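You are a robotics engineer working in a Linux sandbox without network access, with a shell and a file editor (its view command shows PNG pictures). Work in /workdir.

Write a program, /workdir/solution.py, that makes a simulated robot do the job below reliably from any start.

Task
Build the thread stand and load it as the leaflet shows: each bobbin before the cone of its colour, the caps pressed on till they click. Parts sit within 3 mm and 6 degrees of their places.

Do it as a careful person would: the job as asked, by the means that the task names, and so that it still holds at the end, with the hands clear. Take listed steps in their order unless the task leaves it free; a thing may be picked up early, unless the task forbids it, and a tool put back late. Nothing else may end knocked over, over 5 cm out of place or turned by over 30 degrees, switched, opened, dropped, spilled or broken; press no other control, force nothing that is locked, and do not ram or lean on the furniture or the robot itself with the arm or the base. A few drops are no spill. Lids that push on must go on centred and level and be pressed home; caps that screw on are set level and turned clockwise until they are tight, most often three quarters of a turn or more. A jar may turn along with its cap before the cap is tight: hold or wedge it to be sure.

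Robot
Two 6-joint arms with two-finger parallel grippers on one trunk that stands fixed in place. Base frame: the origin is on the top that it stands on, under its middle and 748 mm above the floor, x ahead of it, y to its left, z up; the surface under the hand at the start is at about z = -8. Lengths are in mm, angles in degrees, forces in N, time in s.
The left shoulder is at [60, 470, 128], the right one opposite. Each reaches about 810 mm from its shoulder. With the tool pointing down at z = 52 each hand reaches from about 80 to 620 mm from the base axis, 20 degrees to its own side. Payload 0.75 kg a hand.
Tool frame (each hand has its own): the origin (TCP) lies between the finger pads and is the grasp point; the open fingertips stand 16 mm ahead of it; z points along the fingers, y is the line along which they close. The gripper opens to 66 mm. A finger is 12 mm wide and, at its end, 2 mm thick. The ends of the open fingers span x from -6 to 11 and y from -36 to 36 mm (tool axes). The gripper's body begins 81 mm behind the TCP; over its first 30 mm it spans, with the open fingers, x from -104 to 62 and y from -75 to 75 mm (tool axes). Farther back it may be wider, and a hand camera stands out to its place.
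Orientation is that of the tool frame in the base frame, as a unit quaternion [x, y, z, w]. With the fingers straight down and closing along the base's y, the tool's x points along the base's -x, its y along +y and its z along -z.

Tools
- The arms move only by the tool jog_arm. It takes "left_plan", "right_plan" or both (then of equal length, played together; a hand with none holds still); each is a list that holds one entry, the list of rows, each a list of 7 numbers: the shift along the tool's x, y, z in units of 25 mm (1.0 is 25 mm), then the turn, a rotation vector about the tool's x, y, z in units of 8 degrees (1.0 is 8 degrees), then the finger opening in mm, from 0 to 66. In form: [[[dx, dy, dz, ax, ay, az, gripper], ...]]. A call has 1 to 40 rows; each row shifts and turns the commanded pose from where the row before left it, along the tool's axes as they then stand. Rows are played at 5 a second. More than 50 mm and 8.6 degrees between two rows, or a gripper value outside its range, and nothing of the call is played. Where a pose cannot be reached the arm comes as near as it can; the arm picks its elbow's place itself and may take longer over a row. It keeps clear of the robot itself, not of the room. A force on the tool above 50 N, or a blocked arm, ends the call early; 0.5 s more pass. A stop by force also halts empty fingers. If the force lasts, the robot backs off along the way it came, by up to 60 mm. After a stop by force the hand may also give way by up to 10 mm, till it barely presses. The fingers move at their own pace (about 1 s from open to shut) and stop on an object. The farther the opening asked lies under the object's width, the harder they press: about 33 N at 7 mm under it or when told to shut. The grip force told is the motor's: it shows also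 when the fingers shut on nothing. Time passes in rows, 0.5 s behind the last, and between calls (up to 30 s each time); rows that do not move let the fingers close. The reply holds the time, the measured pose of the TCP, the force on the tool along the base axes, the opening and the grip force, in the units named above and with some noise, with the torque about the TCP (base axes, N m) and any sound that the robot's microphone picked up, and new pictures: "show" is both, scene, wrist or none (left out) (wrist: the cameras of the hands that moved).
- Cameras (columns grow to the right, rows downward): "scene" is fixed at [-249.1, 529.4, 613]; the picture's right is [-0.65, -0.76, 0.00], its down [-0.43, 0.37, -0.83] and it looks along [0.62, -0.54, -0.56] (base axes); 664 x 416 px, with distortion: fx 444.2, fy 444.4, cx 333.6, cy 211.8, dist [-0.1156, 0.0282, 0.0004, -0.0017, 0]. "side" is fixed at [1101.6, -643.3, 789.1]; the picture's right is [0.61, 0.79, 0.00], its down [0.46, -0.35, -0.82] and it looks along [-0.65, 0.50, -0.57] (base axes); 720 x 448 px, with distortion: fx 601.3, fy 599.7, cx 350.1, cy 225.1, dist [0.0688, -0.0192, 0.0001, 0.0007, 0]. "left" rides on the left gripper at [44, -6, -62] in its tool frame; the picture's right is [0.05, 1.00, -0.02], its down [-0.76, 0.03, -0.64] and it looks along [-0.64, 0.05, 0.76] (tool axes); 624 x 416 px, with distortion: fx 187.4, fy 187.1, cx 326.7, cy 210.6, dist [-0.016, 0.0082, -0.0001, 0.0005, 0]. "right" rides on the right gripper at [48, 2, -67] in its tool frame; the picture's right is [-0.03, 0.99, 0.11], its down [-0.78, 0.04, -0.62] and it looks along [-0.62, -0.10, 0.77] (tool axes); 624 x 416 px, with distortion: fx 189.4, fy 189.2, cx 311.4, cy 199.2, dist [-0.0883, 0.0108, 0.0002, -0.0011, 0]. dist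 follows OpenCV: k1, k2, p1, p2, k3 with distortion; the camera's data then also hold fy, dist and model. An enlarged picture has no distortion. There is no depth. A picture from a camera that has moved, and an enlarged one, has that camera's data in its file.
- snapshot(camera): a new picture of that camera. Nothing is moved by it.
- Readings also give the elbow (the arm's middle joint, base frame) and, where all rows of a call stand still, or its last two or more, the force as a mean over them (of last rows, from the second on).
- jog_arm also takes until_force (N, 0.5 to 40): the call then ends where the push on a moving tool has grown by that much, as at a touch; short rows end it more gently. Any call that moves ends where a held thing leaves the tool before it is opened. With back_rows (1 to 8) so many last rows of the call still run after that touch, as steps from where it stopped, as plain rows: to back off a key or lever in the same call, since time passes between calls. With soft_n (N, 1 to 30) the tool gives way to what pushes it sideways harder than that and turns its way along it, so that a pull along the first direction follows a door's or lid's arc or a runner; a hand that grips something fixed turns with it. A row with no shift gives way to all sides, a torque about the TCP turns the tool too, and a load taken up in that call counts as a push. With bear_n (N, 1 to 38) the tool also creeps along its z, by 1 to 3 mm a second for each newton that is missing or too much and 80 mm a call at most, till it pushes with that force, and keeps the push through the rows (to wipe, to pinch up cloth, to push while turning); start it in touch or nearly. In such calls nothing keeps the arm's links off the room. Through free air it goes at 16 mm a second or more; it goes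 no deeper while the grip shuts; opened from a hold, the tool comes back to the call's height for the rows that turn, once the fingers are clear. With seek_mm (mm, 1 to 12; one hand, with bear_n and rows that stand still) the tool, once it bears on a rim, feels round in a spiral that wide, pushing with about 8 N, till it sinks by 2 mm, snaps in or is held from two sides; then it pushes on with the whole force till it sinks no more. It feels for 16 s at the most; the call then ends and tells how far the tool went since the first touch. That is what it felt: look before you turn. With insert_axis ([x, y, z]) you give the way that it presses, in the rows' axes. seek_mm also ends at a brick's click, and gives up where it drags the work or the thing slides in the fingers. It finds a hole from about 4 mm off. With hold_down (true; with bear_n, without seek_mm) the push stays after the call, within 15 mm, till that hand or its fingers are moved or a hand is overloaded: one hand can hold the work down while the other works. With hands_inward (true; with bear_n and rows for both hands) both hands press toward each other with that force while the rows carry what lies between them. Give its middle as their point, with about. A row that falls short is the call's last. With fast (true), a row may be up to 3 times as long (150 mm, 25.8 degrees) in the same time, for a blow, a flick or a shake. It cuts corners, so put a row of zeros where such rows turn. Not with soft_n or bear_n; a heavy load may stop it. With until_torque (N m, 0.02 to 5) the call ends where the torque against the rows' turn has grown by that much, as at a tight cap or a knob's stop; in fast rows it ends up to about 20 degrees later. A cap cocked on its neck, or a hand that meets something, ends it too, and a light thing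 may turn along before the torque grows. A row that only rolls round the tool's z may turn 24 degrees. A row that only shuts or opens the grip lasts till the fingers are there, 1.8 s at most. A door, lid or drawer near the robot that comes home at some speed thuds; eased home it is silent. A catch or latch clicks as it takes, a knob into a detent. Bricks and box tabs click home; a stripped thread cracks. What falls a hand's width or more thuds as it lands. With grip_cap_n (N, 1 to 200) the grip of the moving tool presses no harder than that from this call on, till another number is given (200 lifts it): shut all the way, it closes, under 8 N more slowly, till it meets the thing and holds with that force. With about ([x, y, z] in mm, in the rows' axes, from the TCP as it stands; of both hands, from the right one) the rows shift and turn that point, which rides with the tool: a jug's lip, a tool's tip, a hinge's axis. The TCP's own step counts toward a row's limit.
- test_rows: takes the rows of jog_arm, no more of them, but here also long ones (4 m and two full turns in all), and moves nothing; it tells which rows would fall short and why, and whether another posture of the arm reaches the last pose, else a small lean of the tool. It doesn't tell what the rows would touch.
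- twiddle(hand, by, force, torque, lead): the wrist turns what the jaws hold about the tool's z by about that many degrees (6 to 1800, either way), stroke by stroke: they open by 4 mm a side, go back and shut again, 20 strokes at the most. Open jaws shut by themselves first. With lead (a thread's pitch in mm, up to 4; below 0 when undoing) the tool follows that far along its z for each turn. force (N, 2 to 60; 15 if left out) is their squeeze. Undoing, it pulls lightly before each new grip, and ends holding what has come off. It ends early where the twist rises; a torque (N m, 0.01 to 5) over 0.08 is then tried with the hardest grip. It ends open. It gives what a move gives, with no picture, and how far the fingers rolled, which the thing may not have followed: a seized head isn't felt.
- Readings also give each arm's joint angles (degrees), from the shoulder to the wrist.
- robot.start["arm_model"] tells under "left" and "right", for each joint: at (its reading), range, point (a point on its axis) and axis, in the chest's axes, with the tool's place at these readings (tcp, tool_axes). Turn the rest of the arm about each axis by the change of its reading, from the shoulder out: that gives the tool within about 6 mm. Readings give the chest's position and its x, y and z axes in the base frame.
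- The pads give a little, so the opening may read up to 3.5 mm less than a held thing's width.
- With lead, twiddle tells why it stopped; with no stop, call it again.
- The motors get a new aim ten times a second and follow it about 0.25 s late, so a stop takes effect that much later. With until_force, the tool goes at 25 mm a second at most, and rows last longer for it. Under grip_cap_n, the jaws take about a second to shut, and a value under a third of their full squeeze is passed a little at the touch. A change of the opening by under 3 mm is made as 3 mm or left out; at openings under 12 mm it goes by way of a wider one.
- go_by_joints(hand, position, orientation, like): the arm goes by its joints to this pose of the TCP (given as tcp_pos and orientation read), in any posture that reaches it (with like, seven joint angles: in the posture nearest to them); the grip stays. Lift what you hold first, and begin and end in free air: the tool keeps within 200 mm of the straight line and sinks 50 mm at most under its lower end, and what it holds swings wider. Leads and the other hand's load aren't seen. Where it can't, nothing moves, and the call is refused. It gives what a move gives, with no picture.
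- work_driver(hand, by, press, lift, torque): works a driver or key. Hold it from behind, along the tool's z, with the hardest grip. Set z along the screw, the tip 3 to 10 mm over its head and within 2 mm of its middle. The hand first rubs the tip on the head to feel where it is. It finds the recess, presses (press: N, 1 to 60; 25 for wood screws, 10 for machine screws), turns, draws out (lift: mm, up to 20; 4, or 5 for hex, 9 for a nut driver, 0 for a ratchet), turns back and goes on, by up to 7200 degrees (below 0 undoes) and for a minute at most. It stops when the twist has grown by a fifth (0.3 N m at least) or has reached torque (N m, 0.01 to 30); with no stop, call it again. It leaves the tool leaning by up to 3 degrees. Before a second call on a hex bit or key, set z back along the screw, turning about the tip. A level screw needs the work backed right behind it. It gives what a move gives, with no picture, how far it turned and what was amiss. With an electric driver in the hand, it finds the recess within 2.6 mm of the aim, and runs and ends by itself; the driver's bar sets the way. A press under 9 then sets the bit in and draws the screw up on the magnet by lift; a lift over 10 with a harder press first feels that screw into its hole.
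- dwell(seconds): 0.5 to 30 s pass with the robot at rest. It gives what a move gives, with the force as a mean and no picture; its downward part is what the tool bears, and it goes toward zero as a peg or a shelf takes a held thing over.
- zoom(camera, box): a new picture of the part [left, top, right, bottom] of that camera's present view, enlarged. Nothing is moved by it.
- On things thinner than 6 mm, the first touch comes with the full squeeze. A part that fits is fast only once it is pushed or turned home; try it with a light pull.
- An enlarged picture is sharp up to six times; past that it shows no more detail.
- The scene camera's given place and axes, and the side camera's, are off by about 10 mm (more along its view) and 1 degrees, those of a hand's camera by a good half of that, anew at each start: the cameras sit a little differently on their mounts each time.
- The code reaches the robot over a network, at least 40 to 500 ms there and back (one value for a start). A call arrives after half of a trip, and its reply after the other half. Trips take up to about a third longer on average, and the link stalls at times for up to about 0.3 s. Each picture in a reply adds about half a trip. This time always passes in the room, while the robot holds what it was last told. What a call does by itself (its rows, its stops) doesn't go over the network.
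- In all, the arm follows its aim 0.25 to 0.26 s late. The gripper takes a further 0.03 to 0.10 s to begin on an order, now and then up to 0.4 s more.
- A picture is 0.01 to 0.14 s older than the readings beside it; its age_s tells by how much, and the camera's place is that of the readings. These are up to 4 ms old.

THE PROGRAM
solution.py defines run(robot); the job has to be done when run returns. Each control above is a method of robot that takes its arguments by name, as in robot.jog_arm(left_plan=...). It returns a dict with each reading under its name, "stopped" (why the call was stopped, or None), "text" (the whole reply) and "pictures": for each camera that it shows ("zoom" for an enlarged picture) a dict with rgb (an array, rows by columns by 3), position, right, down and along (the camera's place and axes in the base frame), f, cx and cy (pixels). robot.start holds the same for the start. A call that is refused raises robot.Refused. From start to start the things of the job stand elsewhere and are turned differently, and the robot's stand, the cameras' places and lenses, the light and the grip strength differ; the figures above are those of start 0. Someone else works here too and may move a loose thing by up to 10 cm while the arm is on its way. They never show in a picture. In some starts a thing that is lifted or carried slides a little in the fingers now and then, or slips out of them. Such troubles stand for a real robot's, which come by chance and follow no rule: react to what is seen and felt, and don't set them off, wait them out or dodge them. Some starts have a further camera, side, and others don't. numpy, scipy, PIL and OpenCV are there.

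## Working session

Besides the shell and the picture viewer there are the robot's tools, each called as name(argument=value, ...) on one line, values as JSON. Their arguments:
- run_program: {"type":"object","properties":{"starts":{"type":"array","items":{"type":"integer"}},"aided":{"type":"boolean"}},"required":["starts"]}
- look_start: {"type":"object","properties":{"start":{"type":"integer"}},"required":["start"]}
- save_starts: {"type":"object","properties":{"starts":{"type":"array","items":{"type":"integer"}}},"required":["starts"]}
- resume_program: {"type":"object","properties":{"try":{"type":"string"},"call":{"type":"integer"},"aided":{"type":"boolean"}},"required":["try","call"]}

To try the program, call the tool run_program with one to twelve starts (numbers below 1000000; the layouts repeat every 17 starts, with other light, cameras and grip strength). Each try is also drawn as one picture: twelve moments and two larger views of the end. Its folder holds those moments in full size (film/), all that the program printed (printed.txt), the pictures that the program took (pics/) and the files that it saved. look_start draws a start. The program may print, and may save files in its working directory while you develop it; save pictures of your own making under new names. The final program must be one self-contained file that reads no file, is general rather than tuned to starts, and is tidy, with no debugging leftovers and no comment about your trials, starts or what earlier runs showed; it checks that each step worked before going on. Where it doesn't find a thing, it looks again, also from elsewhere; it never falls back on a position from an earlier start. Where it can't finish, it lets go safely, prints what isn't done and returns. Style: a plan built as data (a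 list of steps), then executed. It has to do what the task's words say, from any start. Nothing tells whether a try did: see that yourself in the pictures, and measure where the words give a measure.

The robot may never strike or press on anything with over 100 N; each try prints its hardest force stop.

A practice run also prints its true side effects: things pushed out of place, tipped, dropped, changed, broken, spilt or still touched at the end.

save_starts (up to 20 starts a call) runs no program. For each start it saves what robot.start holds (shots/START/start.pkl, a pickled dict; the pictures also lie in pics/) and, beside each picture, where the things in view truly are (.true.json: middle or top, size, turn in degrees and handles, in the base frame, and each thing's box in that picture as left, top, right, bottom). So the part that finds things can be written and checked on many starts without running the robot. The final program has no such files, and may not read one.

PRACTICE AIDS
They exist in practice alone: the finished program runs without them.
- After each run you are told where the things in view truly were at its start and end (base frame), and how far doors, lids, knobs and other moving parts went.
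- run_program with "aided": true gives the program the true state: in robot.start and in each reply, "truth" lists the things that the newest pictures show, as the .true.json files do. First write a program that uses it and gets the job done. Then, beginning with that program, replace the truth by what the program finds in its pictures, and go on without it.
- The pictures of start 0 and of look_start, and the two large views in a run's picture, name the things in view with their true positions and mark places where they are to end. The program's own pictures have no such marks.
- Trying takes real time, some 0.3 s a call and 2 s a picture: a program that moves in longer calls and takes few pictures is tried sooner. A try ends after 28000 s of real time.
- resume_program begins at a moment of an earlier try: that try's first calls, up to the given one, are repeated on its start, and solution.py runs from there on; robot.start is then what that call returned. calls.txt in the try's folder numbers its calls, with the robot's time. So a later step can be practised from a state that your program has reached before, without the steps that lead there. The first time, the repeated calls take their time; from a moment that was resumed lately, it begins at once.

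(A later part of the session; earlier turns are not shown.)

```bash
cd /workdir && cat src/60_job.py
```

```text
# --------------------------------------------------------------------------------------- job

# A step seats one part: its foot's place on the stand, how far it slides home, the hardest push (N)
# to give it, and the body that it goes on or into, with that body's place.
Step = namedtuple("Step", "kind colour seat depth push target target_place")
TRIES = 9       # for each step


def build_plan(colours):
    """The leaflet's steps, for the stations' colours from left to right."""
    stations, light, firm, origin = list(zip(colours, PITCH)), 10, 30, (0, 0, 0)
    mast = (SOCKET_X, 0, SOCKET - 20)
    return [
        *(Step("bobbin", colour, (PEG_X, y, 0), 14, light, "peg", (PEG_X, y, 0)) for colour, y in stations),
        *(Step("pin", "grey", (HOLE_X, y, -14), 14, firm, "stand", origin) for y in PITCH[::-1]),
        *(Step("cone", colour, (HOLE_X, y, 4), 80, light, "pin", (HOLE_X, y, -14)) for colour, y in stations),
        *(Step("cap", "grey", (HOLE_X, y, 71), 13, 0, "pin", (HOLE_X, y, -14)) for y in PITCH[::-1]),
        Step("mast", "steel", mast, 20, firm, "socket", origin),
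        Step("bar", "teal", (SOCKET_X, 0, SOCKET + 68), 14, firm, "mast", mast),
    ]


def describe(step):
    station = f" at station {list(PITCH).index(step.seat[1]) + 1}" if step.seat[1] else ""
    return f"the {step.colour} {step.kind}{station}"


def aligned(shape, pose, like):
    """The part's pose, turned about its axis as near to another as its shape allows."""
    if pose[:3, 2] @ like[:3, 2] < 0 and shape.reversible:
        pose = pose @ shift(z=shape.height) @ turn("x", 180)
    spin = bearing((inv(pose) @ like)[:3, 1]) - 90
    return pose @ turn("z", spin if isinstance(shape, Lathe) else 180 * round(spin / 180))


class Handling:
    """One hand's dealing with one part, from taking it to letting it go."""

    def __init__(self, workshop, part, transfer):
        self.workshop, self.scene, self.calibration = workshop, workshop.scene, workshop.calibration
        self.part, self.arm, self.transfer = part, transfer.arm, transfer
        self.load = Body(part.shape, inv(transfer.grasp))       # the part in the tool's frame
        self.width = HOLDS[part.kind].width * self.scene.scale
        self.unloaded = 0.0     # the upward force that is read with nothing under the hand

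    @property
    def held(self):
        return Body(self.part.shape, self.arm.tool() @ self.load.pose)

    def close_in(self, tools, point):
        """Goes through these poses in turn, steering a point of the tool."""
        self.arm.glide(*tools[:2])
        for start, goal in zip(tools[1:], tools[2:]):
            note("      off", (carry(self.arm.tool(), point) - carry(start, point)))
            self.arm.steer(start, goal, point)

    def pick(self):
        """Takes the part after a last look at it, and lifts it."""
        arm, part, (_, _, grasp, planned, opening) = self.arm, self.part, self.transfer
        back = stand_off(part.shape, grasp)
        arm.order = opening
        self.workshop.travel(arm, planned @ back)
        sighting = self.scene.examine(part.kind, part.pose, arm.look(around(part.body.corners, 18)), 14, part)
        note("pick", part, arm.name, self.transfer.cost, sighting.support, offset(inv(part.pose) @ sighting.pose)[:3], "tilt", 180 - angle(grasp[:3, 2], UP), grasp[2, 0] < 0)
        if sighting.support < 0.53 or part.colour not in sighting.colours:
            raise Trouble("it is not where it was seen")
        part.pose = sighting.pose
        tool = aligned(part.shape, part.pose, planned @ inv(grasp)) @ grasp
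        self.close_in([tool @ shift(z=-gap) for gap in (-back[2, 3] - 4, 15, 6, 0)], PADS)
        note("  at", offset(inv(tool) @ arm.tool())[:3])
        arm.grip(0)
        if abs(arm.opening + 1.5 - self.width) > 4.5:
            note("  width", arm.opening, self.width)
            part.misses.append(tool)
            arm.grip(opening)
            arm.glide(tool @ back)
            raise Trouble("the fingers missed it")
        part.pose = None
        arm.glide(shift(z=30) @ arm.tool())

    def measure(self, picture):
        """Finds the part in the fingers, where it may have slid or swung. Tells if it showed."""
        (shape, pose), tool = self.held, self.arm.tool()
        pads, blockers = tool @ shift(*PADS), self.scene.blockers()
        picture.fingers = Body(fingers(self.arm.opening + 4), picture.fingers.pose)
        slides, found = lattice(spread(20, 1), [0], spread(24, 1)), []
        for swing in spread(30, 200 / shape.radius):
            swung = pads @ turn("y", swing) @ inv(pads) @ pose
            moves = slides @ tool[:3, :3].T
            scores = scan([picture], Body(shape, swung), moves, 0.8, blockers)
            scores -= 0.002 * (norm(slides, axis=1) + abs(swing))
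            found.append((scores.max(), shift(*moves[scores.argmax()]) @ swung))
        starts = [pose] + [start for _, start in sorted(found, key=first, reverse=True)[:3]]
        doubt = leeway(2, 0.5, 2, 0.3 + 20 / shape.radius, 3, 0.3 + 20 / shape.radius)
        matches = [fit(picture, Body(shape, start), pads, doubt, 2.5, blockers) for start in starts]
        best = max(matches, key=lambda match: match.support + 0.03 * (match is matches[0]))
        note("  load", best.support, best.count, offset(inv(pose) @ best.pose))
        if best.support < 0.52:
            return False
        self.load = Body(shape, inv(tool) @ best.pose)
        return True

    def placing(self, pose, depth):
        """The tool's pose for putting the part there as it is now held; the fingertips may land first."""
        for short in (1, 4, 9, 16):
            _, tool = self.workshop.planner.placing(self.arm, self.part, shift(z=short) @ pose, depth,
                                                    inv(self.load.pose), 4 if short == 1 else np.inf)
            if tool is not None:
                return shift(z=-short) @ tool
        raise Trouble("the hand cannot put it there")

    def beside(self, step, side):
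        """The tool's pose for holding the part near its seat, on this side if it can, with both in view."""
        arm, obstacles = self.arm, self.scene.obstacles()
        seat, depth = self.scene.on_stand(step.seat), step.depth * self.scene.scale
        over, mouth = shift(z=depth + 20) @ self.placing(seat, depth), around(carry(seat, depth * UP), 9)

        def awkwardness(step_aside):
            tool, view = over @ shift(*step_aside), arm.full_view
            way = [shift(z=z) @ tool for z in (0, 25, 50)] + [over]
            danger = hand_risk(way, arm.opening, obstacles, 4) + load_risk(way, self.load, obstacles, 8)
            view.pose = tool @ arm.lens_pose()
            hidden = view.blocked(mouth, [(fingers(arm.opening + 4), tool),
                                          (self.load.shape, tool @ self.load.pose)])
            return (strain(arm, [tool]) + 5 * danger + 1.5 * hidden.mean() + norm(step_aside) / 60
                    - 0.2 * side * np.sign(step_aside[1]) + 0.8 * (step_aside[1] == 0))

        gaps = self.width / 2 + np.array([16, 24])
        return over @ shift(*min(lattice((0, -12), [0, *gaps, *-gaps], [0]), key=awkwardness))

    def line_up(self, step, side):
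        """Holds the part beside its seat and measures both. Gives the seat's pose, or None."""
        arm, scene, calibration = self.arm, self.scene, self.calibration
        self.workshop.travel(arm, self.beside(step, side), self.load)
        calibration.loosen_stand(1.5)
        picture, (stand, *others) = arm.look(), scene.blockers()
        stand_seen = any(arm.observe(picture, stand.shape, calibration.stand, reach, 0.7, [self.held, *others])
                         is not None for reach in (4, 12))
        seat = scene.on_stand(step.seat)
        mouth = carry(seat, step.depth * scene.scale * UP)
        near = self.held.corners if step.kind != "bar" else around(self.held.middle, 35)
        picture = arm.look(np.vstack([around(near, 10), around([mouth, mouth - 20 * UP], 18)]))
        load_seen = self.measure(picture)
        support, move = self.find_target(picture, step, mouth)
        note("  target", support, 0, move, "stand", stand_seen, offset(inv(stand.pose) @ calibration.stand())[[0, 1, 5]])
        if support < (0.5 if stand_seen else 0.6):
            self.workshop.find_stand(arm, self.load)
            return None
        return shift(*move) @ seat if load_seen and angle(self.held.pose[:3, 2], UP) < 8 else None

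    def find_target(self, picture, step, mouth):
        """How well the body shows that the part goes on or into, and how far off its mouth is."""
        shape = self.scene.shapes[step.target]
        target = Body(shape, self.scene.on_stand(step.target_place))
        blockers = [body for body in (self.held, *self.scene.blockers()[1:])
                    if body.shape is not shape or norm(body.middle - target.middle) > 5]
        moves, found = lattice(spread(5, 0.5), spread(5, 0.5), [0]), []
        scores = scan([picture], target, moves, 0.6, blockers) - 0.01 * norm(moves, axis=1)
        for move in (0 * UP, moves[scores.argmax()]):
            match = fit(picture, Body(shape, shift(*move) @ target.pose), shift(*mouth + move),
                        leeway(1, 1, 1, 0.3, 0.3, 0.3), 3 - min(norm(move), 1.5), blockers)
            found.append((match.support - 0.08 * move.any(), move + match.step[:3]))
        return max(found, key=first)

    def height(self, point, place):
        """How far a point of the tool is above a place."""
        return carry(self.arm.tool(), point)[2] - place[2]

    def poise(self, point, place):
        """Brings a point of the tool from a little above a place to just over it."""
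        arm, forces = self.arm, [self.arm.force[2]]
        for count in range(30):
            gap, miss = self.height(point, place), norm(arm.arc_miss(point, place)[0])
            forces += [arm.force[2]] * bool(gap > 2.5)
            if gap < 1 or gap < 4 and miss < 0.4 + 0.03 * count:
                break
            arm.creep(point, place, np.clip(gap - 3 - min(miss, 2), 0, 4))
        note("    poise", count, gap, arm.arc_miss(point, place)[0], arm.force, max(forces))
        self.unloaded = max(forces)

    @property
    def thrust(self):
        """How hard the hand presses down (N)."""
        return self.arm.force[2] - self.unloaded

    def lower(self, point, place, trim=True):
        """Lowers a point of the tool gently to a place. Tells whether it got there unhindered."""
        for _ in range(20):
            gap = self.height(point, place)
            if gap < 0 or self.thrust > 3.5:
                break
            self.arm.creep(point, place + (gap - 3) * UP if trim else None, min(gap + 1, 3))
        return self.height(point, place) < 0

    def press(self, point, place, force, done):
        """Presses a point of the tool on a place, harder up to a force (N) till done; then eases off."""
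        arm, rest, resting_thrust = self.arm, self.arm.inverse(self.arm.aim), self.thrust
        for _ in range(12):
            if done() or self.thrust > force - 2:
                break
            arm.creep(point, place, push=min(force - self.thrust, 5))
            note("      push", self.thrust, carry(arm.tool(), point) - place)
        note("   press", force, self.thrust, carry(arm.tool(), point) - place)
        arm.drive([rest], 10)
        arm.creep(point, push=min(1 - resting_thrust, 0))

    def enter(self, seat, depth):
        """Lowers the part into the mouth of its seat and on down. Tells whether it went in."""
        arm, foot, mouth = self.arm, self.load.pose[:3, 3], carry(seat, depth * UP)
        goal = aligned(self.part.shape, seat, self.held.pose) @ inv(self.load.pose)
        sag = np.clip(20 - self.height(foot, mouth), 0, 8)
        arm.glide(*(shift(z=depth + sag + gap) @ goal for gap in (21, 12)))
        self.poise(foot, mouth)
        for radius in (0, 2, 3.5):
            if radius:
                arm.wiggle(foot, mouth, radius)
            self.lower(foot, mouth - 5.5 * UP, trim=False)
            note("  wiggle" if radius else "  peck", self.held.pose[:3, 3] - mouth, self.thrust, angle(self.held.pose[:3, 2], UP))
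            if self.height(foot, mouth) < -5:
                break
        if self.height(foot, mouth) > -2.8:
            arm.glide(shift(z=20) @ arm.tool())
            return False
        if depth > 40:
            self.lower(foot, mouth - 10 * UP)
            arm.glide(shift(z=12) @ goal, pace=6)
        self.lower(foot, seat[:3, 3] - UP)
        return True

    def miss(self, seat):
        """Looks how far the held part is off its seat, sideways and upward."""
        self.measure(self.arm.look(around(self.held.corners, 15)))
        x, y, z = self.held.pose[:3, 3] - seat[:3, 3]
        note("  miss", np.array([x, y, z]), angle(self.held.pose[:3, 2], UP))
        return np.hypot(x, y), z

    def seat(self, step):
        """Puts the held part on its seat, pushes it home and lets go."""
        arm, depth = self.arm, step.depth * self.scene.scale
        for attempt, (x, y) in enumerate([(0, 0)] * 3 + list(ring(0.9, 0, 5)[[0, 2, 4, 1, 3], :2])):
            seat = self.line_up(step, (-1, 1)[attempt % 2])
            arm.clicked = False
            if seat is None or not self.enter(shift(x, y) @ seat, depth):
                continue
            aside, high = self.miss(seat)
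            if arm.clicked or aside < 6 and high < depth - 4:
                break
            arm.glide(shift(z=depth + 15) @ arm.tool())
        else:
            raise Trouble("it does not go onto its seat")
        foot, home = self.load.pose[:3, 3], seat[:3, 3]
        self.press(foot, home, step.push, lambda: self.thrust > step.push / 4 and self.height(foot, home) < 2.2)
        note("  home", self.held.pose[:3, 3] - seat[:3, 3], arm.clicked)
        self.part.seat = self.scene.scaled(*step.seat)
        self.let_go()

    def click_home(self):
        """Presses on the seated cap with shut fingers, if it has not clicked yet. Tells if it has."""
        arm, tip, bodies = self.arm, PADS + 8 * UP, self.scene.obstacles()
        top = carry(self.calibration.stand() @ self.part.seat, self.part.shape.height * UP)

        def awkwardness(tool):
            return (strain(arm, [shift(z=30) @ tool]) + price(hand_risk([shift(z=9) @ tool], 0, bodies))
                    + (angle(tool[:3, 2], -UP) / 30) ** 2)

        tool = min((pointing(top, bearing(top - arm.shoulder) + swing, tilt) @ shift(*-tip)
                    for tilt in range(0, 50, 5) for swing in spread(45, 15)), key=awkwardness)
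        for force in (36, 42, 42):
            if arm.clicked:
                break
            self.workshop.travel(arm, shift(z=25) @ tool)
            arm.grip(0)
            arm.glide(shift(z=12) @ tool)
            self.poise(tip, top + 2 * UP)
            self.lower(tip, top - 4 * UP)
            with contextlib.suppress(Trouble):      # a stop by force only ends this push
                self.press(tip, carry(arm.tool(), tip), force, lambda: arm.clicked)
            arm.glide(shift(z=30) @ tool)
            note("  click_home", force, arm.clicked)
        return arm.clicked

    def put_down(self, rest):
        """Sets the held part down in this pose."""
        tool = self.placing(rest, 0)
        self.workshop.travel(self.arm, shift(z=35) @ tool, self.load)
        self.measure(self.arm.look(around(self.held.corners, 15)))
        tool = aligned(self.part.shape, rest, self.held.pose) @ inv(self.load.pose)
        self.arm.glide(*(shift(z=gap) @ tool for gap in (28, 14)))
        self.unloaded = self.arm.force[2] + 1
        self.lower(PADS, carry(tool, PADS) - 3 * UP)
        self.arm.creep(PADS, push=min(1 - self.thrust, 0))
        self.part.pose = rest
        self.let_go()

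    def release(self):
        """Frees the hand: sets the part down on the tray if it is still held."""
        for _, rest in sorted(self.workshop.planner.rests(self.part, self.held.middle), key=first):
            with contextlib.suppress(Trouble):
                if self.arm.holding:
                    self.put_down(rest)
        if self.arm.order == 0:
            self.arm.grip(self.width + 11)
            self.arm.glide(self.arm.tool() @ shift(z=-30))

    def clings(self):
        """Looks whether the part has gone along with one of the opened fingers."""
        picture, tool = self.arm.look(around(self.held.corners, 15)), self.arm.tool()
        moves = lattice(spread(5, 1), spread(6, 0.5), spread(4, 1))
        scores = scan([picture], self.held, moves @ tool[:3, :3].T, 0.8)
        note("  free", moves[scores.argmax()], scores.max())
        return abs(moves[scores.argmax(), 1]) > 2.2

    def let_go(self):
        """Opens the fingers, rolls them free of a part that clings to one, and draws back."""
        arm, width = self.arm, self.arm.opening
        arm.grip(width + 9)
        for roll in (16, 24) if self.part.kind in ("bobbin", "cone", "cap") else ():
            if not self.clings():
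                break
            arm.grip(width + 5)
            arm.drive([arm.inverse(arm.aim) + [0, 0, 0, 0, 0, way * roll] for way in (1, -1, 0)], 10)
            arm.grip(width + 9)
        arm.grip(width + 13)
        arm.glide(arm.tool() @ stand_off(self.part.shape, inv(self.load.pose)))


class Job(Workshop):
    """Carries out the steps, each until it is seen to have worked."""

    def __init__(self, robot):
        super().__init__(robot)
        self.seated = {}        # the part of each step that is done
        self.unclicked = []
        self.handling = None

    def way_for(self, planner, step, parts):
        """A part to take, its transfer and the pose to put it down in (None for the seat); or None."""
        seat, best, limit = self.scene.on_stand(step.seat), None, 12.0
        for part in sorted(parts, key=lambda part: -part.pose[2, 2]):
            transfer = planner.transfer(part, part.pose, seat, step.depth, limit)
            if transfer:
                best, limit = (part, transfer, None), transfer.cost
        for part in parts if limit > 2 else ():
            relay = planner.relay(part, seat, step.depth, limit - 0.5 if best else 20)
            if relay:
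                return part, relay[1], relay[0]
        return best

    def choose(self, step):
        """The next thing to do for a step; if its part is hemmed in, a neighbour is moved first."""
        loose = [part for part in self.scene.parts if part.seat is None and part.pose is not None]
        parts = [part for part in loose if (part.kind, part.colour) == (step.kind, step.colour)]
        if not parts:
            self.search()
            raise Trouble("it is not found")
        gaps = {other: min(part.body.clearance(other.body.corners).min() for part in parts)
                for other in loose if other not in parts}
        for planner in (self.planner, Planner(self.scene, self.arms, bearable=4.0)):
            way = self.way_for(planner, step, parts)
            if way:
                return way
            for other in sorted(gaps, key=gaps.get):
                away = gaps[other] < 35 and planner.clear_away(other)
                if away:
                    return other, away[1], away[0]
        raise Trouble("no hand can bring it")

    def sits(self, part, step, arm=None):
        """Whether the part shows on the step's seat, to this hand as it stands or else from elsewhere."""
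        for bias in [None] * bool(arm) + [-25, 25]:
            if bias == -25:
                self.find_stand()
            seat = self.scene.on_stand(step.seat)
            area = around(Body(part.shape, seat).corners, 18)
            if bias:
                arm = self.aim_at(area, step.seat[2] + part.shape.height + 130, bias, 35)
            sighting = self.scene.judge(part.kind, seat, [arm.look(area)], 5, part)
            miss = offset(inv(seat) @ aligned(part.shape, sighting.pose, seat))
            note("  sits", part, bias, sighting.support, miss)
            if sighting.support > 0.52 and norm(miss[:2]) < 5.5 and max(abs(miss[2]), norm(miss[3:])) < 4.5:
                return True
        return False

    def recover(self, handling, step):
        """After a mishap: frees the hand and finds the part again, which may have fallen on its seat."""
        part, seat = handling.part, self.scene.on_stand(step.seat)
        near = handling.held.middle if part.pose is None else part.body.middle
        over_seat = part.pose is None and norm(near[:2] - seat[:2, 3]) < 15
        part.pose = part.seat = None
        handling.release()
        if part.pose is None and over_seat and self.sits(part, step):
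            part.pose = self.scene.on_stand(step.seat)
        self.search(near)

    def carry_out(self, step):
        """Makes one try at a step, or brings its part to where the next try can take it."""
        part, transfer, rest = self.choose(step)
        handling = self.handling = Handling(self, part, transfer)
        try:
            handling.pick()
            if rest is not None:
                note("  relay", (inv(self.calibration.tray()) @ rest)[:3, 2:].T.ravel())
                handling.put_down(rest)
                return
            handling.seat(step)
            if not self.sits(part, step, transfer.arm):
                raise Trouble("it does not sit on its seat")
            if step.kind == "cap" and not handling.click_home():
                self.unclicked.append(step)
        except Trouble as trouble:
            note("TROUBLE", part, trouble)
            self.recover(handling, step)
            raise
        self.seated[step] = part

    def inspect(self):
        """Looks whether the seated parts that show still sit; those that do not count as lost."""
        self.find_stand()
        scene = self.scene
        area = around(np.vstack([scene.blockers()[0].corners,
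                                 *(part.body.corners for part in self.seated.values())]), 25)
        picture = self.aim_at(area, 250, 0, 40).look(area)
        covered = {(step.target, step.target_place) for step in self.seated}
        for step, part in list(self.seated.items()):
            if (step.kind, step.seat) not in covered:
                sighting = scene.judge(part.kind, part.pose, [picture], 4, part)
                note("inspect", part, sighting.support, offset(inv(part.pose) @ sighting.pose))
                if sighting.support < 0.55 and not self.sits(part, step):
                    part.pose = part.seat = None
                    del self.seated[step]

    def work_through(self, plan):
        """Does the steps in their order; one that keeps failing waits for the others of its kind."""
        tries = dict.fromkeys(plan, 0)
        while left := [step for step in plan if step not in self.seated]:
            step = min((step for step in left if step.kind == left[0].kind), key=lambda step: tries[step] // 3)
            if tries[step] == TRIES:
                raise Trouble(f"{describe(step)} keeps failing")
            tries[step] += 1
            try:
                self.carry_out(step)
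            except Trouble as trouble:
                print(f"Trying again, {describe(step)}: {trouble}")
            if len(self.seated) == len(plan) or tries[step] % 3 == 0:
                self.inspect()

    def undone(self, plan):
        """Names what is not done."""
        return [*(describe(step) for step in plan if step not in self.seated),
                *(f"the click of {describe(step)}" for step in self.unclicked)]

    def withdraw(self):
        """Leaves the hands empty and clear of the work."""
        for arm in sorted(self.arms, key=lambda arm: arm is not self.busy):
            with contextlib.suppress(Trouble):
                if arm.holding:
                    self.handling.release()
                self.travel(arm, self.parking(arm))


def run(robot):
    job = plan = None
    try:
        job = Job(robot)
        views = job.calibrate()
        plan = build_plan(job.read_leaflet())
        job.take_stock(views)
        job.work_through(plan)
    except Trouble as trouble:
        print("Giving up:", trouble)
    if job:
        job.withdraw()
    undone = job.undone(plan) if plan else ["all of the job"]
    print("Not done: " + "; ".join(undone) if undone else "The stand is built and loaded.")
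```

```bash
cd /workdir && sed -n 178,280p src/10_geometry.py; cat src/40_scene.py
```

```text
    @cached_property
    def lying(self):
        """How far the axis leans when the body lies on its side."""
        profile = np.vstack(self.sections)
        hull = profile[ConvexHull(profile).vertices]
        outward, upward = max(np.roll(hull, -1, axis=0) - hull, key=lambda side: side[1])
        return 90 - np.degrees(np.arctan2(outward, upward))

    @cached_property
    def underside(self):
        """Points along the side on which the body lies."""
        radii, heights = np.vstack(self.sections).T
        more = np.arange(3, self.height, 6)
        radii, heights = np.r_[radii, np.interp(more, heights, radii)], np.r_[heights, more]
        return np.c_[radii, 0 * radii, np.clip(heights, 3, self.height - 3)]


class Body(namedtuple("Body", "shape pose")):
    """A shape at a pose."""

    @property
    def middle(self):
        return carry(self.pose, self.shape.middle)

    @property
    def corners(self):
        return carry(self.pose, self.shape.corners)

    @cached_property
    def bounds(self):
        return self.corners.min(0), self.corners.max(0)

    def clearance(self, points):
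        return self.shape.clearance((points - self.pose[:3, 3]) @ self.pose[:3, :3])


def resting(shape, place, lean, yaw):
    """The pose of a shape that rests with its middle over a place."""
    pose = turn("z", yaw) @ turn("y", lean) @ shift(*-shape.middle)
    return shift(*place - carry(pose, shape.corners)[:, 2].min() * UP) @ pose


PITCH = np.array([105.0, 35.0, -35.0, -105.0])      # the stand's four stations, left to right
HOLE_X, PEG_X, SOCKET_X = 6.0, -46.0, 52.0
PLATE, SOCKET = 22.0, 66.0


def kit(scale):
    """The kit's shapes. The stand's origin is the middle of its top, a part's that of its foot."""
    stand_pieces = [lattice((-66, 66), (-145, 145), (-PLATE, 0)),
                    lattice((SOCKET_X - 9.8, SOCKET_X + 9.8), (-9.8, 9.8), (0, SOCKET))]
    stand_edges = [rectangle(66, 145, 0, 6), ring(7.0, SOCKET, 16, SOCKET_X),
                   *(ring(5.4, 0, 14, HOLE_X, y) for y in PITCH)]
    bar_edges = [rectangle(9, 120, 14, 8), ring(4.4, 14, 20),
                 *(ring(2.5, 14, 8, 0, y) for y in PITCH)]
    return {
        "stand": Plate(stand_pieces, stand_edges, scale),
        "bar": Shape([lattice((-9, 9), (-120, 120), (0, 14))], bar_edges, scale,
                     [rectangle(9, 120, 0, 8)]),
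        "socket": Shape(stand_pieces[1:], [ring(7.3, SOCKET, 30, SOCKET_X)], scale,
                        [rectangle(9.8, 9.8, SOCKET, 2.5, SOCKET_X),
                         *(line(foot, foot + SOCKET * UP, 14) for foot in stand_pieces[1][::2])]),
        "peg": Lathe([[(2.75, 0), (2.75, 12.8), (1.55, 14)]], [(2.75, 12.8)], scale),
        "bobbin": Lathe([[(10, 0), (10.25, 0.25), (10.25, 0.8)], [(9.05, 0.8), (9.05, 10.9)],
                         [(10.25, 10.9), (10.25, 11.45), (10, 11.7)]], [(3.3, 0.45), (3.3, 11.25)], scale),
        "pin": Lathe([[(3.8, 0), (5, 1.2), (5, 14)], [(16, 14.2), (16, 17.4), (15.4, 18)],
                      [(6, 18), (6, 96.2), (4.2, 98)]], [], scale),
        "cone": Lathe([[(21, 0), (21, 3)], [(19.8, 3), (16.8, 60)],
                       [(11.2, 60), (11.2, 65.3), (10.5, 66)]],
                      [(7.2, 0), (19.8, 3), (11.25, 60.05), (7.2, 66)], scale),
        "cap": Lathe([[(12.5, 0), (13, 0.5), (13, 17), (11, 19)]], [(6.4, 0), (11, 19)], scale),
        "mast": Lathe([[(5.8, 0), (7, 1.2), (7, 20)], [(9, 20), (9, 23.3), (8.3, 24)],
                       [(7, 24), (7, 84)], [(9, 84), (9, 88)],
                       [(4, 88), (4, 100.8), (2.8, 102)]], [], scale),
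    }


TABLE_Z, BLOCK_Z = -28.0, -6.0
DRAWING = turn("y", 29.7) @ shift(0, -97, 45.5) @ turn("y", -90) @ np.diag([0.52, 0.52, 0.52, 1])


def furnishings(scale):
    """The shapes around the stand, in the tray's frame, which is the stand's when that is centred."""
    rims = [lattice(xs, ys, (TABLE_Z, -16.5)) for xs, ys in (
        ((-171, -165), (-380, 380)), ((123, 129), (-380, 380)),
        ((-171, 129), (-380, -374)), ((-171, 129), (374, 380)))]
    block = lattice((-12, 104), (190, 366), (-PLATE, BLOCK_Z))
    return {
        "table": Shape([lattice((-500, 450), (-700, 700), (-60, TABLE_Z))], [], scale),
        "tray": Shape([lattice((-171, 129), (-380, 380), (TABLE_Z, -PLATE))], [], scale),
        "rim": Shape(rims, [], scale),
        "block": Shape([block], [], scale),
        "landmarks": Shape([*rims, block], [rectangle(58, 88, BLOCK_Z, 8, 46, 278)], scale,
                           [rectangle(150 - k, 380 - k, -16.5, 9, -21) for k in (0, 6)]),
    }


def leaflet(scale):
    """The leaflet, marked with its view from above. Its origin is the middle of its front edge."""
    drawn = np.vstack([rectangle(66, 145, 0, 16), rectangle(9, 120, 0, 24, SOCKET_X),
                       *(ring(21, 0, 12, HOLE_X, y) for y in PITCH),
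                       *(ring(10.25, 0, 10, PEG_X, y) for y in PITCH)])
# ------------------------------------------------------------------------------------- scene

HUES = {"red": 0, "yellow": 48, "green": 128, "teal": 183, "blue": 225}
COLOURS = ("red", "yellow", "green", "blue")
TILE = 60.0         # the side of the squares in which the table is searched
STUB = 14.0         # how deep a pin or the mast stands in the block


def paint(pictures, points, blockers=()):
    """The names that would do for the colour that the pictures show at these points."""
    colours = np.vstack([np.ones((1, 3))] + [
        picture.colours(picture.project(points))[picture.shows(points, blockers)] for picture in pictures])
    chroma = colours @ np.exp(2j * np.pi * np.arange(3) / 3) / (colours.max(1) + 15)
    vivid = chroma[abs(chroma) >= np.percentile(abs(chroma), 85)].mean()
    names = ["steel"]
    if np.median(abs(chroma)) < 0.42:
        names.append("grey")
    if abs(vivid) > 0.17:
        names.append(max(HUES, key=lambda name: np.cos(np.angle(vivid) - np.radians(HUES[name]))))
    return names


class Part:
    """One of the kit's parts, with what is known of where it is."""

    def __init__(self, kind, colour, shape):
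        self.kind, self.colour, self.shape = kind, colour, shape
        self.pose = None        # None while it is held or lost
        self.seat = None        # its pose in the stand's frame, once it is seated
        self.misses = []        # the tool poses from which the fingers did not get it

    def __str__(self):
        return f"{self.colour} {self.kind}"

    @property
    def body(self):
        return Body(self.shape, self.pose)


class Relief:
    """A map of how high some bodies reach, a cell to the millimetre."""

    ORIGIN, SIZE = np.array([300, 900]), np.array([1200, 1800])

    def __init__(self, bodies):
        pieces = sorted((carry(pose, piece) for shape, pose in bodies for piece in shape.pieces),
                        key=lambda piece: piece[:, 2].max())
        self.heights = np.full(self.SIZE[::-1], pieces[0][:, 2].max(), np.float32)
        for piece in pieces:
            footprint = cv2.convexHull(np.int32(piece[:, :2] + self.ORIGIN))
            cv2.fillConvexPoly(self.heights, footprint, piece[:, 2].max())

    def under(self, points):
        cells = np.clip(points[..., :2] + self.ORIGIN, 0, self.SIZE - 1).astype(int)
        return self.heights[cells[..., 1], cells[..., 0]]


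Sighting = namedtuple("Sighting", "kind pose support colours")


class Scene:
    """What stands where, as far as the pictures have shown it."""

    def __init__(self, calibration):
        self.calibration, self.scale = calibration, calibration.scale
        self.shapes = kit(self.scale) | furnishings(self.scale)
        self.leaflet = Body(leaflet(1.0), calibration.tray() @ self.scaled(170, 0, TABLE_Z))
        contents = [*itertools.product(("bobbin", "cone"), COLOURS), *[("pin", "grey")] * 4,
                    *[("cap", "grey")] * 4, ("mast", "steel"), ("bar", "teal")]
        self.parts = [Part(kind, colour, self.shapes[kind]) for kind, colour in contents]

    def scaled(self, x, y, z):
        return shift(*self.scale * np.array([x, y, z], float))

    def on_stand(self, place):
        """The pose of a place on the stand, which is given at the kit's nominal size."""
        return self.calibration.stand() @ self.scaled(*place)

    def fixture(self, name):
        place = self.calibration.stand if name == "stand" else self.calibration.tray
        return Body(self.shapes[name], place())

    def blockers(self, without=None):
        """The bodies that can hide something, the stand first."""
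        for part in self.parts:
            if part.seat is not None:
                part.pose = self.calibration.stand() @ part.seat
        return [self.fixture("stand"), self.fixture("block"), self.leaflet,
                *(part.body for part in self.parts if part.pose is not None and part is not without)]

    def obstacles(self, without=None):
        """The bodies that the hands keep clear of."""
        return [*self.blockers(without), *map(self.fixture, ("table", "tray", "rim"))]

    @staticmethod
    def best_views(pictures, place, count):
        """The pictures that show most of the surroundings of a place, the best first."""
        around = place + lattice((-25, 0, 25), (-25, 0, 25), (0, 30))
        merits = [picture.shows(around).mean() * min(picture.per_mm(place), 2.5) for picture in pictures]
        return [pictures[k] for k in np.argsort(merits)[::-1][:count] if merits[k] > 0.12]

    def restings(self, kind, lean, yaw, places, relief):
        """How a part would rest at each place: pairs of a pose at the first one and shifts from there."""
        shape, offsets = self.shapes[kind], places - places[0]
        if kind not in ("pin", "mast", "cone") or lean % 180 == 0:
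            in_block = self.fixture("block").clearance(places + 5 * UP) < 0
            floors = relief.under(places) - STUB * self.scale * in_block * (kind in ("pin", "mast"))
            return [(resting(shape, places[0], lean, yaw), offsets + np.outer(floors - places[0, 2], UP))]
        # What is long settles at the lean that brings its middle lowest.
        poses = [resting(shape, places[0], lean + more, yaw) for more in spread(28, 7)]
        sides = np.array([carry(pose, shape.underside) for pose in poses])[:, :, None]
        lifts = (relief.under(sides + offsets) - sides[..., 2]).max(1)
        best = (lifts + [carry(pose, shape.middle)[2:] for pose in poses]).argmin(0)
        return [(poses[k], (offsets + np.outer(lifts[k], UP))[best == k]) for k in np.unique(best)]

    def candidates(self, kind, lean, pictures, tiles):
        """The likeliest poses of a kind of part that rests on one of the tiles at this lean."""
        shape, found = self.shapes[kind], []
        round_about = isinstance(shape, Lathe) and lean % 180 == 0
        yaws = [0] if round_about else np.arange(0, 180 if kind == "bar" else 360, 380 / shape.radius)
        offsets = lattice(spread(TILE / 2, 2), spread(TILE / 2, 2), [0]) @ self.calibration.tray()[:3, :3].T
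        offsets = offsets[np.argsort(norm(offsets, axis=1))]
        relief = Relief(body for body in self.obstacles() if body.shape.height < 70 and body.shape.radius > 90)
        for tile in tiles:
            views = self.best_views(pictures, tile, 3 if round_about else 2)
            for yaw in yaws if views else ():
                for pose, moves in self.restings(kind, lean, yaw, tile + offsets, relief):
                    scores = scan(views, Body(shape, pose), moves, 1.3 if round_about else 2)
                    for _ in range(3 if round_about else 1):
                        best = scores.argmax()
                        found.append((scores[best], shift(*moves[best]) @ pose))
                        scores[norm((moves - moves[best])[:, :2], axis=1) < 12] = 0
        return [pose for score, pose in sorted(found, key=first, reverse=True)[:25] if score > 0.25]

    def judge(self, kind, pose, pictures, reach=5, without=None):
        """Fits a candidate in the best picture of it, and tries the result in the next best."""
        shape, blockers, matches = self.shapes[kind], self.blockers(without), []
        views = self.best_views(pictures, carry(pose, shape.middle), 2) or pictures[:1]
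        turning = 0 if isinstance(shape, Lathe) and abs(pose[2, 2]) > 0.99 else reach
        for picture in views:
            matches.append(seek(picture, Body(shape, pose), reach, turning, blockers))
            pose = matches[0].pose
        counts = np.array([match.count for match in matches])
        support = counts @ [match.support for match in matches] / (counts.sum() + 6)
        return Sighting(kind, pose, support, paint(views, carry(pose, shape.inside), blockers))

    def examine(self, kind, pose, picture, reach, without=None):
        """Judges a candidate in a close picture; one that stands may lean, if that fits much better."""
        sighting = self.judge(kind, pose, [picture], reach, without)
        if sighting.support > 0.75 or abs(pose[2, 2]) < 0.8 or kind == "bar":
            return sighting
        pose = seek(picture, Body(self.shapes[kind], pose), reach + 10, 0, self.blockers(without), 21).pose
        leaning = self.judge(kind, pose, [picture], 2, without)
        note("   leaning", sighting.support, leaning.support, angle(leaning.pose[:3, 2], UP))
        return leaning if leaning.support > max(sighting.support + 0.12, 0.72) else sighting

    def forget_moved(self, pictures):
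        """Counts as lost the loose parts whose places these pictures show without them."""
        for part in self.parts:
            if part.pose is not None and part.seat is None:
                corners, blockers = part.body.corners, self.blockers(part)
                views = [picture for picture in pictures if picture.shows(corners, blockers).mean() > 0.7]
                if views and self.judge(part.kind, part.pose, views, 8, part).support < 0.5:
                    note("gone", part)
                    part.pose = None

    def sightings(self, kinds, pictures, tiles, tipped):
        """What looks like these kinds of part on the tiles, upright or tipped over."""
        found = []
        for kind in sorted(kinds):
            leans = [self.shapes[kind].lying] + [180] * (kind in ("cap", "cone")) if tipped else [0]
            chance = 0.1 * (tipped and kind in ("cap", "bobbin"))       # a plain oblong fits many things
            for lean in leans:
                for pose in self.candidates(kind, lean, pictures, tiles):
                    sighting = self.judge(kind, pose, pictures)
                    found.append(sighting._replace(support=sighting.support - chance))
        return found

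    def taken(self, sighting):
        """Whether something known fills the place of a sighting."""
        filled = carry(sighting.pose, self.shapes[sighting.kind].inside)
        return any((body.clearance(filled) < (2 if body.shape.radius < 90 else -1)).mean() > 0.3
                   for body in self.blockers())

    def tiles(self, xs, ys):
        """The middles of the squares that cover these ranges, given in the tray's frame."""
        spots = lattice(*(np.arange(low + TILE / 2, high + TILE / 2, TILE) for low, high in (xs, ys)), [0])
        places = carry(self.calibration.tray(), spots - PLATE * self.scale * UP)
        return places[self.leaflet.clearance(places + 40 * UP) > -15]
```

```bash
cd /workdir && cat src/55_lookout.py; cat dev/build.sh; cat dev/ed.py; cat dev/s.py
```

```text
# ----------------------------------------------------------------------------- looking about

# The left hand's views of the stand for calibration: place, heading, tilt and finger opening.
CALIBRATION_VIEWS = [
    ((0, 150, 210), -75, 0, 66), ((-130, 60, 190), -20, 5, 50), ((20, 190, 145), -110, 15, 66),
    ((-50, 60, 120), -60, 22, 40), ((-110, 230, 145), -60, 35, 66), ((10, 150, 170), -135, -10, 66),
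    ((-90, 130, 220), -45, 0, 66), ((-120, 10, 160), -5, 10, 50), ((0, 100, 150), -90, 10, 66),
]
# The places, in the tray's frame, that a survey looks at: first a quick round, then a thorough one.
QUICK_ROUND = [(x, y) for y in (320, -320) for x in (-110, -20, 70, 190)]
THOROUGH_ROUND = [(x, y) for y in (420, 230, 60, -60, -230, -420) for x in (-130, 30, 190)
                  if x < 190 or abs(y) > 200]


def around(points, margin):
    """Points that enclose the given ones with a margin."""
    return (np.reshape(points, (-1, 1, 3)) + margin * np.vstack([np.eye(3), -np.eye(3)])).reshape(-1, 3)


class Workshop:
    """Both arms and what they know of the table: moving about, calibrating and finding things."""

    def __init__(self, robot):
        self.calibration = Calibration()
        self.arms = [Arm(robot, name, self.calibration) for name in ("left", "right")]
        self.scene = self.planner = None
        self.busy = None        # the arm that is not parked
        self.search_sides = [-15, 40, -45, 15, 70]

    @staticmethod
    def parking(arm):
        return pointing((270, arm.side * 420, 230), -arm.side * 12, 0)

    def travel(self, arm, goal, load=None):
        """Takes a hand to a pose in free air, once the other one is out of the way."""
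        if self.busy is not arm:
            self.park()
        self.busy = arm
        arm.follow(self.planner.route(arm, goal, load) if self.planner else [arm.posture(goal)])

    def park(self):
        if self.busy:
            self.travel(self.busy, self.parking(self.busy))
            self.busy = None

    def calibrate(self):
        """Finds the stand and learns each arm's errors from it. Gives the (arm, picture) pairs."""
        calibration, stand, seen = self.calibration, kit(1.0)["stand"], []
        for arm in self.arms:
            count = 0
            for (x, y, z), heading, tilt, opening in CALIBRATION_VIEWS:
                tool = calibration.stand() @ pointing((x, arm.side * y, z), arm.side * heading, tilt)
                if count == 6 or arm.posture(tool) is None:
                    continue
                arm.order = opening
                self.travel(arm, tool)
                picture = arm.look()
                arm.observe_fingers(picture)
                starts = [inv(picture.pose) @ guess for guess in plate_guesses(picture, calibration.stand())]
                poses = (arm.observe(picture, stand, calibration.stand, 8, 0.75, start=start)
                         for start in [None] * (count > 2) + starts)
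                pose = next((pose for pose in poses if pose is not None), None)
                if pose is None:
                    continue
                seen.append((arm, picture, pose))
                count += 1
                if count % 3 == 0:      # the first views were weighed at a poor estimate
                    calibration.forget()
                    for other, picture, pose in seen:
                        other.observe_fingers(other.register(picture))
                        other.observe(picture, stand, calibration.stand, 2, 0.7, start=pose)
            note("calibrated", arm.name, count, calibration.state[:4], calibration.errors(arm.index)[:6])
            if count < 3:
                raise Trouble("the stand is not found")
        calibration.centre_tray()
        calibration.fix_scale()
        self.scene = Scene(calibration)
        self.planner = Planner(self.scene, self.arms)
        return [(arm, picture) for arm, picture, _ in seen]

    def aim_at(self, points, height, bias=0.0, slant=25.0, arm=None, load=None):
        """Points a hand's camera at the points from a height over the stand's top. Gives its arm.

        The camera looks away from its arm's shoulder, turned by the bias as far as it can.
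        """
        place, options = points.mean(0), []
        eye_z = self.calibration.stand()[2, 3] + height
        for hand_used, swing, tilt in itertools.product([arm] if arm else self.arms, spread(100, 20), (0, 15, 30)):
            heading = bearing(place - hand_used.shoulder) + swing
            steep = max(slant, tilt + 20)
            eye = place + (eye_z - place[2]) * carry(turn("z", heading), (-np.tan(np.radians(steep)), 0, 1))
            tool = pointing(eye, heading, tilt) @ shift(*-hand_used.lens_pose()[:3, 3])
            cost = ((swing - bias) / 60) ** 2 + abs(tilt + 25 - slant) / 30 + 0.3 * (hand_used is not self.busy)
            options.append((cost + strain(hand_used, [tool]), (hand_used, tool)))
        obstacles = self.scene.obstacles()
        _, best = cheapest(options, lambda option, _: (price(hand_risk(option[1:], 66, obstacles, 15)), option))
        if best is None:
            raise Trouble("no hand can look there")
        arm, tool = best
        if not load:
            arm.order = 66
        self.travel(arm, tool, load)
        return arm

    def survey(self, places, bias, views=()):
        """Looks at these places on and beside the tray. Gives the pictures."""
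        scene, calibration, views = self.scene, self.calibration, list(views)
        for x, y in places:
            area = carry(calibration.tray(), lattice((x - 90, x + 120), (y - 170, y + 170), (-25, 30)))
            with contextlib.suppress(Trouble):
                arm = self.aim_at(area, 245, bias * np.sign(y), 20)
                views.append((arm, arm.look(area)))
        for arm, picture in views:
            arm.observe(picture, scene.shapes["landmarks"], calibration.tray, 5, 0.6, [scene.fixture("stand")])
        return [arm.register(picture) for arm, picture in views]

    def look_closer(self, sighting):
        """Checks a doubtful sighting from close by, and from a second side unless it is plain then."""
        area = around(Body(self.scene.shapes[sighting.kind], sighting.pose).corners, 22)
        for bias, slant, reach in ((-30, 25, 14), (35, 35, 4)):
            with contextlib.suppress(Trouble):
                picture = self.aim_at(area, 190, bias, slant).look(area)
                sighting = self.scene.examine(sighting.kind, sighting.pose, picture, reach)
                note("   closer", sighting.kind, sighting.support)
                if not 0.58 < sighting.support < 0.8:
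                    break
        return sighting

    def identify(self, pictures, tiles, kinds):
        """Finds lost parts of these kinds in the pictures."""
        scene, found, refuted = self.scene, [], []

        def claimant(sighting):
            return next((part for part in scene.parts if part.pose is None and part.kind == sighting.kind
                         and part.colour in sighting.colours and not scene.taken(sighting)), None)

        for tipped, least in ((False, 0.62), (True, 0.48)):
            lost = {part.kind for part in scene.parts if part.pose is None}
            found += scene.sightings(lost & kinds, pictures, tiles, tipped)
            found.sort(key=lambda sighting: -sighting.support)
            while found and found[0].support > least and len(refuted) < 8:
                sighting = found.pop(0)
                middle, axis = carry(sighting.pose, scene.shapes[sighting.kind].middle), sighting.pose[:3, 2]
                if not claimant(sighting) or any(kind == sighting.kind and norm(place - middle) < 5
                                                 and way @ axis > 0.98 for kind, place, way in refuted):
                    continue
                note("  maybe", sighting.kind, sighting.support)
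                if sighting.support < 0.76 or tipped:
                    sighting = self.look_closer(sighting)
                if sighting.support > 0.64 and claimant(sighting):
                    note("found", claimant(sighting), sighting.support, (inv(self.calibration.tray()) @ sighting.pose)[:3, 3], sighting.pose[2, 2])
                    claimant(sighting).pose = sighting.pose
                else:
                    note("refuted", sighting.kind, sighting.support, sighting.colours, (inv(self.calibration.tray()) @ sighting.pose)[:3, 3], sighting.pose[2, 2])
                    refuted.append((sighting.kind, middle, axis))

    def take_stock(self, views):
        """Finds all the parts."""
        scene, pictures = self.scene, self.survey(QUICK_ROUND, 25, views)
        self.identify(pictures, scene.tiles((-150, -90), (-30, 30)), {"bar"})
        sides = np.vstack([scene.tiles((-200, 330), ys) for ys in ((130, 520), (-520, -130))])
        self.identify(pictures, sides, set(HOLDS) - {"bar"})
        self.search()

    def search(self, near=None):
        """Finds lost parts again: near a place, or else all over the table, each time from a new side."""
        scene = self.scene
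        if all(part.pose is not None for part in scene.parts):
            return
        if near is not None:
            x, y, _ = carry(inv(self.calibration.tray()), near)
            pictures = self.survey([(x - 50, y), (x + 50, y)], 0) + self.survey([(x - 50, y)], 50)
            tiles = scene.tiles((x - 150, x + 150), (y - 150, y + 150))
        elif self.search_sides:
            pictures = self.survey(THOROUGH_ROUND, self.search_sides.pop(0))
            tiles = scene.tiles((-260, 340), (-570, 570))
        else:
            return
        note("search", len(pictures), [str(part) for part in scene.parts if part.pose is None])
        scene.forget_moved(pictures)
        self.identify(pictures, tiles, set(HOLDS))

    def find_stand(self, arm=None, load=None):
        """Finds the stand again, which may have been moved."""
        calibration, (stand, *others) = self.calibration, self.scene.blockers()
        for bias in (0, 40, -40):
            arm = self.aim_at(stand.corners, 280, bias, 28, arm, load)
            picture = arm.look(around(stand.corners, 80))
            blockers = others + [Body(load.shape, arm.tool() @ load.pose)] if load else others
            match = seek(picture, stand, 120, 30, blockers)
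            note("find stand", match.support, offset(inv(stand.pose) @ match.pose))
            if match.support > 0.55:
                calibration.loosen_stand(50)
                arm.observe(picture, stand.shape, calibration.stand, 4, 0.5, blockers,
                            start=inv(picture.pose) @ match.pose)
                return
        raise Trouble("the stand is not found")

    def read_leaflet(self):
        """The stations' colours, left to right, as the leaflet's view from above shows them."""
        scene, expected = self.scene, self.scene.leaflet.pose
        for aside, bias in ((0, -25), (0, -40), (120, -30), (-100, -10)):
            drawing = carry(scene.leaflet.pose @ shift(y=aside), scene.leaflet.shape.marks[:, :3])
            picture = self.aim_at(drawing, 200, bias, 45, self.arms[1]).look(around(drawing, 70))
            shapes = [leaflet(size) for size in np.arange(0.9, 1.08, 0.015)]
            matches = [seek(picture, Body(shape, expected), 140, 24) for shape in shapes]
            shape, match = max(zip(shapes, matches), key=lambda entry: entry[1].support * entry[1].count)
            note("leaflet", shape.scale, match.support, match.count, offset(inv(expected) @ match.pose))
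            if match.support < 0.7 or match.count < 80:
                continue
            scene.leaflet = Body(shape, match.pose)
            discs = [shape.scale * carry(DRAWING, ring(6.5, 0, 12, PEG_X, y)[:, :3]) for y in PITCH]
            colours = [paint([picture], carry(match.pose, disc))[-1] for disc in discs]
            note("leaflet", colours)
            if sorted(colours) == sorted(COLOURS):
                return colours
        raise Trouble("the leaflet cannot be read")
#!/bin/bash
# build.sh [lib|dev files...] -> solution.py ; always also dev/sol.py (library only). note(...) lines are dev only.
cd /workdir
python3 - "$@" <<'PY'
import glob,sys,re
t='\n\n\n'.join(open(f).read().strip('\n') for f in sorted(glob.glob('src/*.py')))+'\n'
open('dev/sol.py','w').write(t+'def note(*a): pass\n')
if not sys.argv[1:]: open('solution.py','w').write(re.sub(r'(?m)^ *note\(.*\n','',t))
elif sys.argv[1:]!=['lib']: open('solution.py','w').write(t+''.join('\n\n'+open('dev/'+f).read() for f in sys.argv[1:]))
PY
def sub(f,*pairs):
    f='/workdir/src/'+f if not f.startswith('/') else f
    import glob; f=glob.glob(f+'*')[0]; t=open(f).read()
    for a,b in zip(pairs[::2],pairs[1::2]):
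        if isinstance(a,tuple):
            i=t.index(a[0]); j=t.index(a[1],i+1) if a[1] else len(t); t=t[:i]+b+t[j:]
        else:
            assert t.count(a)==1,(t.count(a),a); t=t.replace(a,b)
    open(f,'w').write(t)
# s.py run... : one line per run: pecks per part, troubles
import sys,re,glob
for a in sys.argv[1:]:
  for f in sorted(glob.glob('/workdir/runs/'+a.replace('/','_start')+'*/o.txt')):
    o=f.split('/')[3][4:]+':'
    for l in open(f):
        m=re.match(r'\[(\d+) p(-?\d+)\] +(\S+) ?(.*)',l)
        if not m: continue
        c,p,k,r=m.groups(); w=r.split()
        if k=='pick': o+=f' {w[1][:2]}'+(f'(t{float(w[-2]):.0f})' if float(w[-2])>45 else '')
        elif k=='target': o+='.'
        elif k=='peck': o=o[:-1]+'|'
        elif k=='wiggle': o+='w'
        elif k=='relay': o+='>'
        elif k=='free' and abs(float(w[1]))>2.2: o+='C'
        elif k=='CUT' or k=='PRINT' and w[0]!='Trying': o+=' '+k[0]+':'+r[:50]
        elif k=='click_home': o+='K'+w[1][0]
        elif k=='sits' and w[2]!='None': o+='?'
        elif k=='TROUBLE': o+=f'<{c} p{p} {" ".join(w[2:])[:28]}>'
        elif k=='search': o+=f' S{w[0]}'
        elif k=='end': o+=f' [{c} calls {r}]'
    print(o[:700])
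```

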